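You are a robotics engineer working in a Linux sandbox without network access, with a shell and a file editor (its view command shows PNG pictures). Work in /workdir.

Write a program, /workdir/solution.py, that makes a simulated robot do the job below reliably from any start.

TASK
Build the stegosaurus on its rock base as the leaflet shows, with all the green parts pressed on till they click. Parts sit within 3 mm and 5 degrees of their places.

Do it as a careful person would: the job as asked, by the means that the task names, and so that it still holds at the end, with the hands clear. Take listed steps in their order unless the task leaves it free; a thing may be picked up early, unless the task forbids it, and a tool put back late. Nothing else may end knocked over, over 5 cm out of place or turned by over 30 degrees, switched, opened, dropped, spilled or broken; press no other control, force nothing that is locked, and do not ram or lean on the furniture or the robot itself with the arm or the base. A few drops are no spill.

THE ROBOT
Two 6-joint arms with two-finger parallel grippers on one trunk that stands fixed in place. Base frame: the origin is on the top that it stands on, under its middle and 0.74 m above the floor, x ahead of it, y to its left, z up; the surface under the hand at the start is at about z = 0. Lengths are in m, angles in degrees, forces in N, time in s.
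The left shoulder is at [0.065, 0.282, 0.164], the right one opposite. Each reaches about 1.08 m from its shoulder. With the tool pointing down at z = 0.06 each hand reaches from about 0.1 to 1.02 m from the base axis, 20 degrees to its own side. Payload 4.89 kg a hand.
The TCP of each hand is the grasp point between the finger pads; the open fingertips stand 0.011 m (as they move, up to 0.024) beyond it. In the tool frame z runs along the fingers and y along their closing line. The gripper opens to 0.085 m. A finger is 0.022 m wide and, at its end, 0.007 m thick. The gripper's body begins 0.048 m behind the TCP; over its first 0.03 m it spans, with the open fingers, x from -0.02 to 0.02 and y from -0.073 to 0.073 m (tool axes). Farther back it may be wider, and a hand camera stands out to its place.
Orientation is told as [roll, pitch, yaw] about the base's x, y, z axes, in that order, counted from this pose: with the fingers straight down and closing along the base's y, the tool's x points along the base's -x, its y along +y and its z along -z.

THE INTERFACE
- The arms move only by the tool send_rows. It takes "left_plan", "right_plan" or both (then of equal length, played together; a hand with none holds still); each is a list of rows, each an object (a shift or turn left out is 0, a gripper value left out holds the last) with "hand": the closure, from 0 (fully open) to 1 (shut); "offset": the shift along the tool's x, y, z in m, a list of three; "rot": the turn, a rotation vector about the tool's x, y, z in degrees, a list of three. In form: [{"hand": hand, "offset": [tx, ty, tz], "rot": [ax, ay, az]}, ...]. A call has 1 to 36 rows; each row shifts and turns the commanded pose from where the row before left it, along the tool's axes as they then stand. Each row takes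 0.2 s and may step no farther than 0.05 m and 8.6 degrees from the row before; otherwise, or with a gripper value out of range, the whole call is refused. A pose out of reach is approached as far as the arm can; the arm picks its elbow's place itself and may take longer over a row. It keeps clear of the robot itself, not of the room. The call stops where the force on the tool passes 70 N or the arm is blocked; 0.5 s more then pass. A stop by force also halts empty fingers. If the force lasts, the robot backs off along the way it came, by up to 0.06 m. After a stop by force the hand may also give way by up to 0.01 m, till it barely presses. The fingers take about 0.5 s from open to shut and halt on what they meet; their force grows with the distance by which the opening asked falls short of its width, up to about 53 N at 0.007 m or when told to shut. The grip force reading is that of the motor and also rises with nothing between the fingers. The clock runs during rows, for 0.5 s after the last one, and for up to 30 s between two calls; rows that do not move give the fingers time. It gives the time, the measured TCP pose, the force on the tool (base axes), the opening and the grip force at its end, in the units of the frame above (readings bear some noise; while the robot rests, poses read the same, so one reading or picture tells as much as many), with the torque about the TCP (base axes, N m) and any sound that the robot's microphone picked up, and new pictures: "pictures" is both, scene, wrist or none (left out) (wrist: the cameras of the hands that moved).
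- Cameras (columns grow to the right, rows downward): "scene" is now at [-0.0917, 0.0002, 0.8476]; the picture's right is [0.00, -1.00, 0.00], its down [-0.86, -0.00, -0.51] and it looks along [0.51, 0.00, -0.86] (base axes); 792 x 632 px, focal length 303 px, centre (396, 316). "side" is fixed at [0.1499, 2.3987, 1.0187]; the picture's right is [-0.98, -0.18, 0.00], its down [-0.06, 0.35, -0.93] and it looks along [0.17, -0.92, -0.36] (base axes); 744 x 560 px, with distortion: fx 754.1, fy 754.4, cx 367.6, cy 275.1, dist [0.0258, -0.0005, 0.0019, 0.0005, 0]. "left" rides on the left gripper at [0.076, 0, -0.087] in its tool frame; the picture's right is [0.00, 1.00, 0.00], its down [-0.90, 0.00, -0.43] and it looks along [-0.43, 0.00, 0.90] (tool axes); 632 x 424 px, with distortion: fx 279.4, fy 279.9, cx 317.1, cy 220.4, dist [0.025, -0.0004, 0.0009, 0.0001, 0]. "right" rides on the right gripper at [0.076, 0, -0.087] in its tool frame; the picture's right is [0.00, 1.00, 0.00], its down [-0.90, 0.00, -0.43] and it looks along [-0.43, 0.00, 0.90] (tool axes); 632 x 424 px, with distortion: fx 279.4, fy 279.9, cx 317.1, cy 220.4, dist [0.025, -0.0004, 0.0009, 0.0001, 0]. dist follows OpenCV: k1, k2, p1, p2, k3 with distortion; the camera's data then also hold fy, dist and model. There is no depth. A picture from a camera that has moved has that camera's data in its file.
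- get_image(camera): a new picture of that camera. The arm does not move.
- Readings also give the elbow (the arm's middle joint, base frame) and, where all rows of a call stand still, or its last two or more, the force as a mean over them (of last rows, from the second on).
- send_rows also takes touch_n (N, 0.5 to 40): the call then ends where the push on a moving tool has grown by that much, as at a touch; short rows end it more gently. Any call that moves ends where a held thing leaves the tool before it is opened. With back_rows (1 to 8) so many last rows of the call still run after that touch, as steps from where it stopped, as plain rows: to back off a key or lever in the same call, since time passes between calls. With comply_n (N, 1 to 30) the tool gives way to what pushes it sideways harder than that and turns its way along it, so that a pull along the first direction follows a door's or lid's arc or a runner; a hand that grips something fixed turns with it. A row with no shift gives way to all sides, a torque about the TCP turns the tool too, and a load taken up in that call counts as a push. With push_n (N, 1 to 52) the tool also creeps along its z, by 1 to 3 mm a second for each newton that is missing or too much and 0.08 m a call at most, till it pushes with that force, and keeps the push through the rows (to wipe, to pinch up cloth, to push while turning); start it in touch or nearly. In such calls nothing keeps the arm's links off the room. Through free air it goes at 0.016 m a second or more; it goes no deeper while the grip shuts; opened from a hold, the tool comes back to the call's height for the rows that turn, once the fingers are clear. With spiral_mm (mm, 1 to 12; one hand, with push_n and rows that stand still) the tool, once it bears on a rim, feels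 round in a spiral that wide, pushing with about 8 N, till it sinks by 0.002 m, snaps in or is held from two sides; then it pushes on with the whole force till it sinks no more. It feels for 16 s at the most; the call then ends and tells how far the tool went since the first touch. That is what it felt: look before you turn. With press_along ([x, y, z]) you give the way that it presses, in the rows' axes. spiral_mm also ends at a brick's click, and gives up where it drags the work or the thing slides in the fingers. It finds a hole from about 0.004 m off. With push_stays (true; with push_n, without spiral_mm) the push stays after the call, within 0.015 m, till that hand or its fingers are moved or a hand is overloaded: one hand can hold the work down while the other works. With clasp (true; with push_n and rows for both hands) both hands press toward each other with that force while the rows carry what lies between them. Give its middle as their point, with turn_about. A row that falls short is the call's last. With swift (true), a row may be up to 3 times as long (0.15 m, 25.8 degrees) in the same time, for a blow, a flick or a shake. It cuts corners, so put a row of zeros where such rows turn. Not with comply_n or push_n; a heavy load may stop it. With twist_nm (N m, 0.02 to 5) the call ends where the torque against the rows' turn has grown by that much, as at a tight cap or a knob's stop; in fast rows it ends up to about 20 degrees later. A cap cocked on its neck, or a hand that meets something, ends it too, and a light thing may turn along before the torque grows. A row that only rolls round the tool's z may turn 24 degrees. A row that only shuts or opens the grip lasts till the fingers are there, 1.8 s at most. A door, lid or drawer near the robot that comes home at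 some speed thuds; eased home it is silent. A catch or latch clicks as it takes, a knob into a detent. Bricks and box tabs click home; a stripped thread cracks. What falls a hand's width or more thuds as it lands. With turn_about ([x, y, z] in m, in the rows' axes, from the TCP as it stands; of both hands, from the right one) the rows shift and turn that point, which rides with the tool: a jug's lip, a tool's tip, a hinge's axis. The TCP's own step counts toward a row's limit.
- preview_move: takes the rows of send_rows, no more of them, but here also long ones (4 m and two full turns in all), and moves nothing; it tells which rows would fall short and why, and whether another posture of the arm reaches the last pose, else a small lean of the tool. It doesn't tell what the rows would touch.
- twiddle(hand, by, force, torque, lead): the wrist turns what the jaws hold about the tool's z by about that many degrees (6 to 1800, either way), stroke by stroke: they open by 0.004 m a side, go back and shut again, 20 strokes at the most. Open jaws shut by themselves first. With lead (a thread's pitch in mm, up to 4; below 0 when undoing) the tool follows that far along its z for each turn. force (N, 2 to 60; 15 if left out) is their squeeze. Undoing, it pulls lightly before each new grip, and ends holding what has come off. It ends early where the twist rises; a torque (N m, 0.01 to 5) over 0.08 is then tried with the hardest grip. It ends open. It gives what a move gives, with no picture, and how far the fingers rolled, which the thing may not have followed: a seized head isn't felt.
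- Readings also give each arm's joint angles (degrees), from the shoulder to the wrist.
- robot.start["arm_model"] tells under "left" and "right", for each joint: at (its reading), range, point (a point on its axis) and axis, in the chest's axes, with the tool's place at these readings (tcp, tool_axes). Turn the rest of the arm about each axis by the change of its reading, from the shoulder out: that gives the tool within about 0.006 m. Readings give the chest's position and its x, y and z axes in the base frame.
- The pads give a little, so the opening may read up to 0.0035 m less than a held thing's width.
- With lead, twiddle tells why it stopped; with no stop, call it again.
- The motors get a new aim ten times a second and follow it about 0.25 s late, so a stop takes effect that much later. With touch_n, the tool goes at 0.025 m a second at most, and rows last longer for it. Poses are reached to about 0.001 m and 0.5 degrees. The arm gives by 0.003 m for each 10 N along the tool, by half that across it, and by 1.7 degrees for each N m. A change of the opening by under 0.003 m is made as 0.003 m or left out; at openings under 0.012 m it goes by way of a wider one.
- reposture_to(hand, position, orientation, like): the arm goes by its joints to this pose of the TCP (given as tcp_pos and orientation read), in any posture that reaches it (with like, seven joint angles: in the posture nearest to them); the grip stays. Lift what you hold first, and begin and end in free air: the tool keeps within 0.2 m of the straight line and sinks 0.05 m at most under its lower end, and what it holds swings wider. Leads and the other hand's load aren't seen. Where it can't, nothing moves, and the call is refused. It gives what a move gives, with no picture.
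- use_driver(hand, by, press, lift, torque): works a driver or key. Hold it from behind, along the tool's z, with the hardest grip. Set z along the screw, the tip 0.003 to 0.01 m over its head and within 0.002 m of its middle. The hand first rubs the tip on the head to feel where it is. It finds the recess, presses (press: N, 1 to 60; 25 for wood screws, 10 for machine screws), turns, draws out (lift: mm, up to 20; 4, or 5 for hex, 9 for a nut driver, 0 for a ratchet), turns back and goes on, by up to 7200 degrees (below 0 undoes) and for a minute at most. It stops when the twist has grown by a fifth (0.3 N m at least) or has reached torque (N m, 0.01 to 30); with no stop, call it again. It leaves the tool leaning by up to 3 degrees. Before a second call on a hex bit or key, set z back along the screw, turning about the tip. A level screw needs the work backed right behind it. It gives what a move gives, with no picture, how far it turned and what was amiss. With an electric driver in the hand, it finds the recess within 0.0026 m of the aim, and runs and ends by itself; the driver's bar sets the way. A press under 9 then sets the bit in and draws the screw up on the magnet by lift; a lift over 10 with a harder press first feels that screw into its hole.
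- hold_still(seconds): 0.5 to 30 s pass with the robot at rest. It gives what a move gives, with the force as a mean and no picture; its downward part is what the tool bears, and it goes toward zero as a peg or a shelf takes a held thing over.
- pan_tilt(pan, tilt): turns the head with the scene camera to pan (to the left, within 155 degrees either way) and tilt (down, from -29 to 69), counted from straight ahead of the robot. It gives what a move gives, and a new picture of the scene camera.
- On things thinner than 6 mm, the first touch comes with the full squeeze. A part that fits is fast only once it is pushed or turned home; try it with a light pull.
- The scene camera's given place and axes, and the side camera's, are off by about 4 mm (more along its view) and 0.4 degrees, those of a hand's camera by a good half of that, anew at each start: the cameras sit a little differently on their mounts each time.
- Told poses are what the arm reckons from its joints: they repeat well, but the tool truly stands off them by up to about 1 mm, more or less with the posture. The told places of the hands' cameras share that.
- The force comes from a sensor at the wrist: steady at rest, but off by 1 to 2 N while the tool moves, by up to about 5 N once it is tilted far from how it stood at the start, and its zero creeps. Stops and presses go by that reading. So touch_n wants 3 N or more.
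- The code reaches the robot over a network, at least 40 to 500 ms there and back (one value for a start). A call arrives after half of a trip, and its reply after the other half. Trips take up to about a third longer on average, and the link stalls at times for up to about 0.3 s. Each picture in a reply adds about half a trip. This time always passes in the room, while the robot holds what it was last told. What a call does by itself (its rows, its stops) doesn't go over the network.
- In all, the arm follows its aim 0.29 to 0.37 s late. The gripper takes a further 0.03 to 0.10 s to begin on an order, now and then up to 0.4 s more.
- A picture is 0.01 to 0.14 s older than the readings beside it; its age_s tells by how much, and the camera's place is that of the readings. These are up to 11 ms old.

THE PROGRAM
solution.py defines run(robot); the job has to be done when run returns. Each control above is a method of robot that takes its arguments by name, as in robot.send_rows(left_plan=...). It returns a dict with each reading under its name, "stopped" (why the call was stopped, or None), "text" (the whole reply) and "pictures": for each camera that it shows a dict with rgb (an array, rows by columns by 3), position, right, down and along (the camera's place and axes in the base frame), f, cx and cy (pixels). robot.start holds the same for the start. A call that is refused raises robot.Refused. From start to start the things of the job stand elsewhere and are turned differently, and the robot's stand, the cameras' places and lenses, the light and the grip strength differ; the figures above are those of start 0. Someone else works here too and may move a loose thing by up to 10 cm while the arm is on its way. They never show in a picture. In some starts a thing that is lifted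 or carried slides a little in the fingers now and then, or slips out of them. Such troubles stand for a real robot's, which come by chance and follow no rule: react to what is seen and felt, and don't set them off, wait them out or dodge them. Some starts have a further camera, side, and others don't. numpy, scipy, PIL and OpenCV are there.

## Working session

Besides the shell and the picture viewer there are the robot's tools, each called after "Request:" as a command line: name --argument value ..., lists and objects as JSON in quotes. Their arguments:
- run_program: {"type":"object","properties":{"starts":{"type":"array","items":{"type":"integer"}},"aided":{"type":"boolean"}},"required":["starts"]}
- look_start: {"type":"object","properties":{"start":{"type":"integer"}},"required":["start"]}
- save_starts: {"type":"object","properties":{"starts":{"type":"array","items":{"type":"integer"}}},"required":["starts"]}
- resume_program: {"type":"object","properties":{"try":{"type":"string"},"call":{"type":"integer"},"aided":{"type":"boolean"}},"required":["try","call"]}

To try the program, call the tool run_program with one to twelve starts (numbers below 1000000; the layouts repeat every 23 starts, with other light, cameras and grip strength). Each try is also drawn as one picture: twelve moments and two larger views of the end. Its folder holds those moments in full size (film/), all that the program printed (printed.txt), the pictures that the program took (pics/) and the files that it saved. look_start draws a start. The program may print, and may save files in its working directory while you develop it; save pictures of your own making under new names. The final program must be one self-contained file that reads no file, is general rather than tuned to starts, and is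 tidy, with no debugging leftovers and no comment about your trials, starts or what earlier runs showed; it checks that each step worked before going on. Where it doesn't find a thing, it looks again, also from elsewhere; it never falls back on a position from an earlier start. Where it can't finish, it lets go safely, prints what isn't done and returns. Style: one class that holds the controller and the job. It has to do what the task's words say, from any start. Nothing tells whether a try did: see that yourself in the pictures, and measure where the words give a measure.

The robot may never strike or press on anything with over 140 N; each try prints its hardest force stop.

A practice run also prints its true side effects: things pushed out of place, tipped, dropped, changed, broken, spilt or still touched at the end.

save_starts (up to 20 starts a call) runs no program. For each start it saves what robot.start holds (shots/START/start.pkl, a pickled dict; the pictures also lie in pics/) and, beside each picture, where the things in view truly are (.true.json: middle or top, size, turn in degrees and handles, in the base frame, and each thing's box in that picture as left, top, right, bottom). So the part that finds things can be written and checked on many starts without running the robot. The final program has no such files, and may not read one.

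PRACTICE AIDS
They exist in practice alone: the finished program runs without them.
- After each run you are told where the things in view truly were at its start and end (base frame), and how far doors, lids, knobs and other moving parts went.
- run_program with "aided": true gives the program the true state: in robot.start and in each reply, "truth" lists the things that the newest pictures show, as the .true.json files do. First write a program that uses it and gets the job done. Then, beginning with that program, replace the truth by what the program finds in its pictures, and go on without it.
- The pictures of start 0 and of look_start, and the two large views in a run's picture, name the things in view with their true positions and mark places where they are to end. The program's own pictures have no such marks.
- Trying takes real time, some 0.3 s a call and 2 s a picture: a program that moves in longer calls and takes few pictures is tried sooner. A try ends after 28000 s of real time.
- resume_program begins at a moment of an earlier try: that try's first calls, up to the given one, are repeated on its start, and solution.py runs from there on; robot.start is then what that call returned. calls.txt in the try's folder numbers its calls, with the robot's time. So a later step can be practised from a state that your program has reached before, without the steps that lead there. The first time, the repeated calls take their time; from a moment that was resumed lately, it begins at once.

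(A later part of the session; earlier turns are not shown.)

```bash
                           or "leg" in kind and "leg" in thing.kind and thing.range > 300]
                if not guesses:
                    break
                guess = min(guesses, key=lambda thing: (thing.kind != kind, -thing.share))
                x, y, _ = middle(guess)
                yaw = (90 if KIT[kind].period == 180 else unframe(guess.pose)[5]) - KIT[kind].grip.turn
                view = self.look(hand, *self.route(hand, frame(max(x, 300), y, 120, yaw=yaw) @ DOWN), opening=STROKE)
                self.forget(guess)
                self.take_stock(view)
                for part in self.loose:
                    if part.kind == kind and part.share > SEEN and norm(middle(part) - middle(guess)) < 22:
                        return part, view
        raise RuntimeError(f"no standing {kind} is to be seen")

    def find_in_rack(self, hand, kind):
        """A part of a kind in the rack, and a view of it."""
        model = KIT[kind]
        for shift in (0, 40, -40):
            x, y, _, _, _, yaw = unframe(self.rack.pose @ frame(shift))
            goal = frame(x, y, 130, yaw=wrap(yaw - 90, 180)) @ DOWN
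            view = self.look(hand, *self.route(hand, goal), opening=STROKE)
            if self.fit(self.rack, [view], ON_TABLE, (8, 4, 2)) < 0.4:
                self.locate(hand, self.rack)
                continue
            parts = [Record(kind=kind, pose=self.rack.pose @ place) for place in RACK_SLOTS]
            if model.colour:
                mask = colour_mask(view, model.colour)
                parts = [part for part in parts if mask[silhouette(view, model.solids, part.pose)].mean() > 0.4]
            for part in parts:
                part.share = self.fit(part, [view], (0.5, 0.5, 0.3, 1, 1, 1), (3, 2))
            if parts and max(part.share for part in parts) > SEEN:
                return max(parts, key=lambda part: part.share), view
        raise RuntimeError(f"no {kind} is to be seen in the rack")

    def grasp(self, part, lean):
        """The tool's pose for taking a standing part."""
        grip = KIT[part.kind].grip
        x, y, z = apply(part.pose, (grip.x, 0, grip.tip + 11 * np.sin(np.radians(abs(lean)))))
        return frame(x, y, z, pitch=lean, yaw=unframe(part.pose)[5] - grip.turn) @ frame(z=reach(grip.width)) @ DOWN

    def choose_grasp(self, hand, part, above):
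        """The lean and opening with which the hand gets at a part best."""
        options = []
        for lean in (0, 15, -15, 30, -30):
            for margin in (14, 9):
                opening = KIT[part.kind].grip.width + margin
                gap = self.clearance(self.grasp(part, lean), opening, part)
                options.append((min(gap, 2) - 0.03 * abs(lean) + 0.02 * margin, lean, opening))
        for _, lean, opening in sorted(options, reverse=True):
            grasp = self.grasp(part, lean)
            if self.reaches(hand, above @ grasp, frame(-3, z=-3) @ grasp, frame(z=70) @ grasp):
                return lean, opening
        raise RuntimeError(f"the {part.kind} is out of reach")

    def take(self, step):
        hand, model = step.hand, KIT[step.kind]
        on_table = model.colour in ("green", "cream")
        part, view = (self.find_on_table if on_table else self.find_in_rack)(hand, step.kind)
        if model.period == 180 and (inv(part.pose) @ self.built["base"].pose)[0, 0] < 0:
            part.pose = part.pose @ frame(yaw=180)
        above = frame(z=model.corners[:, 2].max() - model.grip.tip + 10)
        lean, opening = self.choose_grasp(hand, part, above)
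        close = self.look(hand, above @ self.grasp(part, lean), opening=opening)
        spread = ON_TABLE if on_table else ON_MODEL
        self.fit(part, [view, close], spread, (3, 2))
        if self.fit(Record(**vars(part)), [close], spread, (2,), still=part) < 0.4:
            self.forget(part)
            raise RuntimeError(f"the {step.kind} is no longer where it was")
        grasp = self.grasp(part, lean)
        self.move(hand, above @ grasp)
        if self.move(hand, grasp, stride=10, touch_n=6) and (self.tool(hand) - grasp)[2, 3] > 3:
            raise RuntimeError(f"the fingers met something on their way to the {step.kind}")
        self.grip(hand, 0)
        self.forget(part)
        if not -4 < self.opening(hand) - model.grip.width < 3:
            self.grip(hand, opening)
            raise RuntimeError(f"the fingers did not close on the {step.kind}")
        part.origin, part.pose = part.pose, inv(self.tool(hand)) @ part.pose
        self.held[hand] = part
        self.move(hand, frame(z=15) @ self.tool(hand), stride=6)

    # ------------------------------------------------------------ holding the model

    def give_aid(self, hand, aid):
        """Has the hand hold the model as a step needs it, or wait aside."""
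        if self.aid[hand] != aid:
            self.withdraw(hand)
        if aid is None:
            self.park(hand)
        elif self.aid[hand] is None:
            self.park(OTHER[hand])
            (self.hold_head if aid == "head" else self.hold_down)(hand, aid)

    def approach_model(self, hand, name, pose, opening):
        """Brings the hand to a pose relative to a part of the model, and measures that part from there."""
        for _ in range(3):
            view = self.look(hand, *self.route(hand, self.built[name].pose @ pose), opening=opening)
            if self.measure_model(name, [view]):
                return upright(self.built[name].pose)
            self.find_model(hand)
        raise RuntimeError(f"the {name} is not to be seen on the model")

    def hold_down(self, hand, force):
        side = SIDE[hand]
        spot = frame(side * 40, 0, 31, pitch=side * 15) @ frame(z=reach(0) + 4, yaw=90 + 90 * side) @ DOWN
        back = self.approach_model(hand, "back", frame(z=45) @ spot, 0)
        self.aid[hand] = force
        self.move(hand, back @ spot, stride=15)
        self.push(hand, 8, 2)
        if abs((self.tool(hand) - back @ spot)[2, 3] + 5) > 4:
            raise RuntimeError("the fingers missed the model's back")
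        self.push(hand, force, 1.6, push_stays=True)

    def hold_head(self, hand, aid):
        grip = frame(-5, 0, 7, pitch=-55) @ frame(z=16) @ DOWN
        neck = self.approach_model(hand, "neck", frame(-73, 0, 70) @ frame(pitch=-20) @ DOWN, 45)
        grip = neck @ inv(self.built["neck"].place) @ self.built["head"].place @ grip
        self.aid[hand] = aid
        self.move(hand, grip @ frame(z=-55))
        self.move(hand, grip, stride=10, touch_n=5)
        self.grip(hand, 0)
        if abs(self.opening(hand) - KIT["head"].grip.width) > 4:
            raise RuntimeError("the fingers missed the model's head")

    def withdraw(self, hand):
        if self.aid[hand] == "head":
            self.grip(hand, 45)
            self.move(hand, self.tool(hand) @ frame(z=-60), stride=15)
        elif self.aid[hand]:
            self.move(hand, frame(z=55) @ self.tool(hand), stride=6)
        self.aid[hand] = None

    # ------------------------------------------------------------ fitting a part

    def measure_load(self, hand, views):
        """Finds how the part sits in the fingers, where it may have slid."""
        part = self.held[hand]
        gripped = part.pose
        if self.fit(part, views, IN_HAND) > SEEN:
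            return
        results = []
        for x, z, pitch in product((0, 5, -5), (0, 5, 10), (0, 12, -12)):
            part.pose = frame(x, 0, z, pitch=pitch) @ gripped
            results.append((self.fit(part, views[:1], (5, 5, 5, 8, 8, 8), (12, 6, 3, 2)), part.pose))
        share, part.pose = max(results, key=lambda result: result[0])
        if share < SEEN:
            part.pose = gripped
            raise RuntimeError(f"the {part.kind} has shifted in the fingers")

    def aim(self, step):
        """Measures the held part and its seat from both sides; returns the seat's pose."""
        hand, part, parent = step.hand, self.held[step.hand], self.built[step.parent]
        for _ in range(3):
            seat = upright(parent.pose @ step.seat)
            spots = [seat @ frame(y=side * 40) @ inv(part.pose) for side in (1, -1)]
            spots.sort(key=lambda spot: norm((spot - self.tool(hand))[:2, 3]))
            lift = frame(z=self.flying_height(hand, *spots) - spots[0][2, 3])
            views = [self.look(hand, *self.route(hand, lift @ spots[0])), self.look(hand, lift @ spots[1])]
            self.measure_load(hand, views)
            if self.measure_model(step.parent, views):
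                seat = upright(parent.pose @ step.seat)
                self.move(hand, lift @ seat @ inv(part.pose))
                return seat
            if self.aid[OTHER[hand]] is None:
                self.find_model(hand)
        raise RuntimeError(f"the {step.parent} is not to be seen on the model")

    def insert(self, hand, seat, depth, spiral):
        """Lowers the held part onto its seat and feels it in; returns whether it went in."""
        part = self.held[hand]

        def gap():
            return (self.tool(hand) @ part.pose - seat)[2, 3]

        self.move(hand, frame(z=depth + 2.5) @ seat @ inv(part.pose), stride=12, still=1)
        self.push(hand, 6, 0.4 * depth + 0.4)
        if gap() > depth - 2.8:
            self.push(hand, 8, 0.6, spiral_mm=spiral)
        if 2.5 < gap() < depth - 2.8:
            self.push(hand, 9, 1.6)
        return gap() < 2.8

    def let_go(self, hand):
        part = self.held[hand]
        self.push(hand, 1, 1.4)
        self.held[hand] = None
        self.grip(hand, KIT[part.kind].grip.width + 9)
        return part

    def press_home(self, step):
        """Presses a green part from above with shut fingers until it clicks."""
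        hand, part, model = step.hand, self.built[step.name], KIT[step.kind]
        top = part.pose @ frame(z=model.corners[:, 2].max() + reach(0), yaw=-model.grip.turn) @ DOWN
        self.rise(hand, top[2, 3] + 15 - self.tool(hand)[2, 3])
        self.move(hand, frame(z=15) @ top, opening=0, still=3)
        self.move(hand, frame(z=4) @ top)
        self.push(hand, 8, 1.8)
        if abs((self.tool(hand) - top)[2, 3]) < 4:
            for force in (30, 40, 51):
                if not self.clicked:
                    self.push(hand, force, 1.8)
        self.push(hand, 1, 1.6)

    def inspect(self, step):
        """Looks whether a part sits on its seat."""
        hand, part, parent = step.hand, self.built[step.name], self.built[step.parent]
        self.rise(hand, self.flying_height(hand, self.tool(hand), self.tool(hand)) - self.tool(hand)[2, 3])
        over = self.tool(hand)
        for side in (1, -1):
            view = self.look(hand, frame(*parent.pose[:3, 1] * side * 40) @ over)
            if self.measure_model(step.parent, [view]):
                share = self.fit(part, [view], ON_MODEL)
                error = unframe(inv(parent.pose @ step.seat) @ part.pose)
                self.follow(parent)
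                if share > 0.4 and norm(error[:3]) < 3 and norm(error[3:]) < 5:
                    return True
        return False

    def attach(self, step):
        hand, green = step.hand, KIT[step.kind].colour == "green"
        self.clicked = False
        for spiral in (3, 3, 5, 5):
            seat = self.aim(step)
            if self.insert(hand, seat, step.depth, spiral):
                break
            self.push(hand, 1, 1)
            self.rise(hand, step.depth + 8)
        else:
            raise RuntimeError(f"the {step.name} does not go in")
        if green and not self.clicked:
            self.push(hand, 26, 2)
        part = self.built[step.name] = self.let_go(hand)
        part.pose, part.place = seat, self.built[step.parent].place @ step.seat
        if green and not self.clicked:
            self.press_home(step)
        if not self.inspect(step):
            del self.built[step.name]
            raise RuntimeError(f"the {step.name} does not sit on its seat")
        if green and not self.clicked:
            print(f"No click was heard from the {step.name}.")

    # ------------------------------------------------------------ the whole job

    def put_back(self, hand):
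        """Sets the held part down where it was taken from."""
        part = self.held[hand]
        spot = upright(part.origin)
        self.move(hand, *self.route(hand, frame(z=15) @ spot @ inv(part.pose)))
        self.insert(hand, spot, 5, 3)
        self.let_go(hand).pose = spot
        if KIT[part.kind].colour in ("green", "cream"):
            self.loose.append(part)

    def stand_down(self):
        """Frees both hands and takes them out of the way."""
        for hand in SIDE:
            self.withdraw(hand)
            if self.held[hand] and self.opening(hand) < KIT[self.held[hand].kind].grip.width - 4:
                self.held[hand] = None
            self.rise(hand, 20)
            if self.held[hand]:
                self.put_back(hand)
            self.park(hand)

    def do(self, step):
        for attempt in range(4):
            try:
                self.withdraw(step.hand)
                self.give_aid(OTHER[step.hand], step.aid)
                self.take(step)
                return self.attach(step)
            except RuntimeError as trouble:
                print(f"{step.name}, attempt {attempt + 1}: {trouble}")
                self.stand_down()
        raise RuntimeError(f"the {step.name} could not be fitted")

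    def tidy(self):
        self.stand_down()
        if self.leaflet.pose is not self.leaflet.home:
            self.slide_leaflet(self.leaflet.home)

    def build(self):
        self.prepare()
        for each in STEPS:
            self.do(each)

    def run(self):
        for task in (self.build, self.tidy):
            try:
                task()
            except (RuntimeError, self.robot.Refused) as trouble:
                print(f"Stopped: {trouble}")
        missing = [each.name for each in STEPS if each.name not in self.built]
        print("Not fitted: " + ", ".join(missing) if missing else "The stegosaurus is built.")


def run(robot):
    Builder(robot).run()
E
python3 - <<'E'
s=open('/workdir/dev/core_v1.py').read()
fit=s[s.index('    def fit(self'):s.index('    # ------------------------------------------------------------ getting ready')]
h=open('/workdir/dev/head.py').read().replace('from types import','from itertools import product\nfrom types import')
b=open('/workdir/dev/body.py').read().replace('@@FIT@@\n',fit)
b=b.replace('''                if all(self.fit(Record(**vars(base)), [view], MOUNT, (2,), still=base) > SEEN for view in views):''','''                if all(self.agreement(base, view) > SEEN for view in views):''')
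b=b.replace('''self.fit(Record(**vars(part)), [close], spread, (2,), still=part) < 0.4''','''self.agreement(part, close) < 0.4''')
b=b.replace('''    def fit_either_way(''','''    def agreement(self, thing, view):
        """The share of a thing's edges that a view shows at about its pose."""
        pose = thing.pose
        share = self.fit(thing, [view], (0.3, 0.3, 0.3, 0.2, 0.2, 0.3), (2,))
        thing.pose = pose
        return share

    def fit_either_way(''')
open('/workdir/dev/core.py','w').write(h+b)
E
rm dev/head.py dev/body.py; cat > dev/tail.py <<'E'


import pickle, time, warnings
np.set_printoptions(suppress=True,precision=2,linewidth=170)
class Rec:
    def __init__(s,r,n=0): s._r=r; s.n=n; s.start=r.start; s.Refused=r.Refused
    def __getattr__(s,k):
        f=getattr(s._r,k)
        def g(**a):
            s.n+=1; return f(**a)
        return g
class Dev(Builder):
    quiet=0
    def say(s,*a): print('[%d %.0f]'%(s.robot.n,s.reply['time']),*a)
    def fit(s,thing,views,spread,radii=(5,3,2),calibrate=False):
        p0=thing.pose; r=super().fit(thing,views,spread,radii,calibrate)
        if not s.quiet and spread[0]!=.5 and spread[3]<8: s.say('  fit',thing.kind,'held' if thing is s.held[views[0].hand] else 'agree' if spread[0]==.3 else '','%.2f'%r,unframe(thing.pose),'d',unframe(inv(p0)@thing.pose),unframe(s.mount_error[views[0].hand]) if calibrate else '')
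        return r
    def take_stock(s,v):
        s.quiet=1; super().take_stock(v); s.quiet=0
        s.say('  stock','; '.join('%s %s %.2f r%d'%(t.kind,unframe(t.pose)[[0,1,5]].round(),t.share,t.range) for t in s.loose))
    def send(s,hand,rows,**o):
        try: return super().send(hand,rows,**o)
        finally:
            extra=[l for l in s.reply['text'].split('\n') if not l.startswith(('stops so far','left_','right_','time','chest','head pan','left joints','right joints'))]
            if extra: s.say('  TEXT',hand,' | '.join(extra))
    def push(s,hand,force,seconds,**o):
        super().push(hand,force,seconds,**o)
        d=unframe(inv(s.seat)@s.tool(hand)@s.held[hand].pose) if s.held[hand] else unframe(s.tool(hand)@DOWN)
        s.say('  ','spiral' if 'spiral_mm' in o else 'push',hand,force,d,'F',s.reply[hand+'_wrist_force'],'open %.1f'%s.opening(hand))
    def insert(s,hand,seat,*a): s.seat=seat; return super().insert(hand,seat,*a)
    def choose_grasp(s,*a):
        r=super().choose_grasp(*a); s.say('  grasp',r,'gap %.1f'%s.clearance(s.grasp(a[1],r[0]),r[1],a[1])); return r
    def slide_leaflet(s,g): s.say('SLIDE',unframe(s.leaflet.pose),unframe(g)); super().slide_leaflet(g)
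    def view_of(s,name):
        v=super().view_of(name)
        pickle.dump(({k:x for k,x in s.reply.items() if k!='pictures'},s.reply['pictures'][name]),open('v%03d_%s.pkl'%(s.robot.n,name),'wb'))
        return v
    def do(s,st):
        s.save(st.name); s.say('=====',st.name); super().do(st)
    def save(s,name):
        d={k:v for k,v in vars(s).items() if k not in('robot','reply')}; d['start']={k:v for k,v in s.start.items() if k!='pictures'}
        pickle.dump((d,s.robot.n),open(name.replace(' ','_')+'.pkl','wb'))
    @classmethod
    def resume(c,robot,f):
        s=c.__new__(c); d,n=pickle.load(open('/workdir/runs/'+f+'.pkl','rb')); vars(s).update(d); s.robot=Rec(robot,n); s.reply=robot.start; return s
E
cat > dev/exp.py <<'E'
def run(robot):
    t=time.time(); b=Dev(Rec(robot)); b.run(); print('real %.0f s'%(time.time()-t))
E
sh dev/mk.sh
cat > /tmp/t.py <<'E'
import sys; sys.path.insert(0,'/workdir/dev')
from sv import *
LEAF=pickle.load(open('/workdir/dev/leaf.pkl','rb'));LEAF[13]=(316,30,94.4)
for i in range(23):
    st=pickle.load(open(f'/workdir/shots/{i}/start.pkl','rb')); b=Builder(Record(start=st))
    t=time.time(); P=find_outline([b.view_of('scene')],"leaflet",np.arange(200,400,5),np.arange(-200,200,8),range(70,112,2)); t=time.time()-t
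    H=frame(*LEAF[i][:2],yaw=LEAF[i][2]); b.leaflet=Record(kind='leaflet',pose=H,home=H)
    g=[min(leaflet_gap(H,arm_spheres(st,h,frame(x,SIDE[h]*y,HIGH,pitch=p)@DOWN)) for h in SIDE) for x,y,p in[(*l,15) for l in LOOKOUTS]+[(500,330,0)]]
    for th in truth(i):
        c=np.array(th['centre'])*1e3; n=th['name']
        if 'leg' in n or 'belly' in n: b.loose.append(Record(kind=n.replace('model ',''),pose=frame(c[0],c[1],yaw=th['yaw'])))
        if 'base' in n: b.built['base']=Record(kind='base',pose=frame(c[0],c[1],yaw=th['yaw']),place=np.eye(4))
        if 'red' in n: b.rack=Record(kind='rack',pose=frame(c[0],c[1],yaw=th['yaw'])@frame(y=30))
    if 1<=i<=12:
        for v in views(i,('r1','r2','l1','l2'))[1]:
            for k,p,s in standing_parts(v):
                if k in('head','neck','tail','back') and s>.88 and not any(x.kind==k for x in b.loose): b.loose.append(Record(kind=k,pose=p))
    S=np.vstack([arm_spheres(st,h,p) for h,p in b.working_poses()]); out=[]
    b.slide_leaflet=lambda goal: out.append((unframe(inv(H)@goal)[:2].round(),round(leaflet_gap(goal,S))))
    b.make_room(); print(i,unframe(H)[[0,1,5]].round(),(unframe(P)-unframe(H))[[0,1,5]].round(),'%.1fs'%t,np.round(g),'gap %.0f'%leaflet_gap(H,S),out)
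E
python3 /tmp/t.py
```

```text
0 [342.  69.  88.] [ 3. -5. -0.] 0.3s [99. 63. 71. 88. 29. 85.] gap 26 []
1 [327. -14.  89.] [ -2. -10.  -1.] 0.3s [88. 57. 64. 76. 39. 75.] gap 36 []
2 [310.  39. 100.] [ 0.  1. -0.] 0.3s [49. 26. 29. 39. 23. 37.] gap 19 []
3 [282. -27.  96.] [ 3. -5. -0.] 0.3s [60. 28. 35. 50.  4. 47.] gap 1 [(array([ 10., -30.]), 28)]
4 [ 310. -124.   88.] [ 0. -4. -0.] 0.3s [ 54.  20.  28.  45. -15.  40.] gap -35 [(array([110.,   0.]), 26)]
5 [324.   4.  83.] [ 1. -4. -1.] 0.3s [89. 67. 71. 78. 52. 78.] gap 53 []
6 [262. -88.  94.] [3. 0. 0.] 0.3s [ 24. -10.  -3.  16. -44.  10.] gap -50 [(array([ 90., -30.]), 26)]
7 [264. -90.  93.] [ 1. -6. -1.] 0.3s [ 25. -10.  -2.  17. -44.  11.] gap -50 [(array([100., -15.]), 21)]
8 [288.  15.  94.] [ 2. -7. -0.] 0.3s [51. 30. 33. 41. 29. 40.] gap 25 []
9 [307. -29.  84.] [ -2. -11.  -0.] 0.3s [55. 30. 34. 45. 22. 43.] gap 14 [(array([20.,  0.]), 33)]
10 [287.  20.  97.] [3. 4. 1.] 0.3s [46. 28. 30. 37. 30. 37.] gap 26 []
11 [329.  94.  92.] [ 1.  2. -0.] 0.3s [72. 37. 45. 63.  3. 58.] gap 5 [(array([-60.,   0.]), 27)]
12 [262.  67.  89.] [ 3. -3. -1.] 0.3s [ 16. -18. -10.   9. -38.   2.] gap -37 [(array([-60., -30.]), 28)]
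13 [316.  30.  94.] [ 4.  2. -0.] 0.3s [64. 36. 41. 54. 21. 52.] gap 20 []
14 [268.  30.  92.] [ 2.  2. -0.] 0.3s [28.  5.  8. 19.  7. 16.] gap -0 [(array([-30., -15.]), 27)]
15 [277. -73.  87.] [-2. -7. -1.] 0.3s [ 17. -16.  -9.  10. -34.   3.] gap -36 [(array([70.,  0.]), 28)]
16 [ 300. -127.   91.] [ 5. -9. -1.] 0.3s [ 53.  20.  27.  44. -15.  39.] gap -41 [(array([120.,   0.]), 28)]
17 [316.  72.  87.] [-1. -8. -1.] 0.3s [77. 42. 50. 67.  9. 63.] gap 27 []
18 [303. -37.  90.] [ 2. 13.  2.] 0.3s [60. 28. 35. 50.  7. 47.] gap 3 [(array([30.,  0.]), 30)]
19 [275. -95.  90.] [ 0. -1. -0.] 0.3s [ 25.  -9.  -2.  17. -44.  11.] gap -43 [(array([100., -15.]), 25)]
20 [304. -52.  92.] [  1. -12.  -2.] 0.3s [61. 28. 35. 51. -1. 47.] gap -13 [(array([50., -0.]), 29)]
21 [ 292. -129.   86.] [ 3. -7. -0.] 0.3s [ 32.  -2.   6.  24. -37.  18.] gap -50 [(array([130.,  -0.]), 33)]
22 [291. -47.  86.] [-1. -1. -0.] 0.3s [35.  6. 12. 26. -3. 22.] gap -10 [(array([40.,  0.]), 27)]
```

```bash
cd /workdir && wc -l dev/core.py && cat dev/mk.sh dev/exp.py dev/show.sh
```

```text
1140 dev/core.py
cd /workdir; cat dev/core.py dev/tail.py dev/exp.py > solution.py; python3 -c "import solution"
def run(robot):
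    t=time.time(); b=Dev(Rec(robot)); b.run(); print('real %.0f s'%(time.time()-t))
# usage: show.sh run [from-pattern]
awk -v p="$2" 'p==""||$0~p{f=1} f' /workdir/runs/$1/printed.txt | grep -v "STATE${3:+\|$3}" | sed 's/ M \[.*\]//; s/; the commanded pose.*//; s/  */ /g' | cut -c1-190
```

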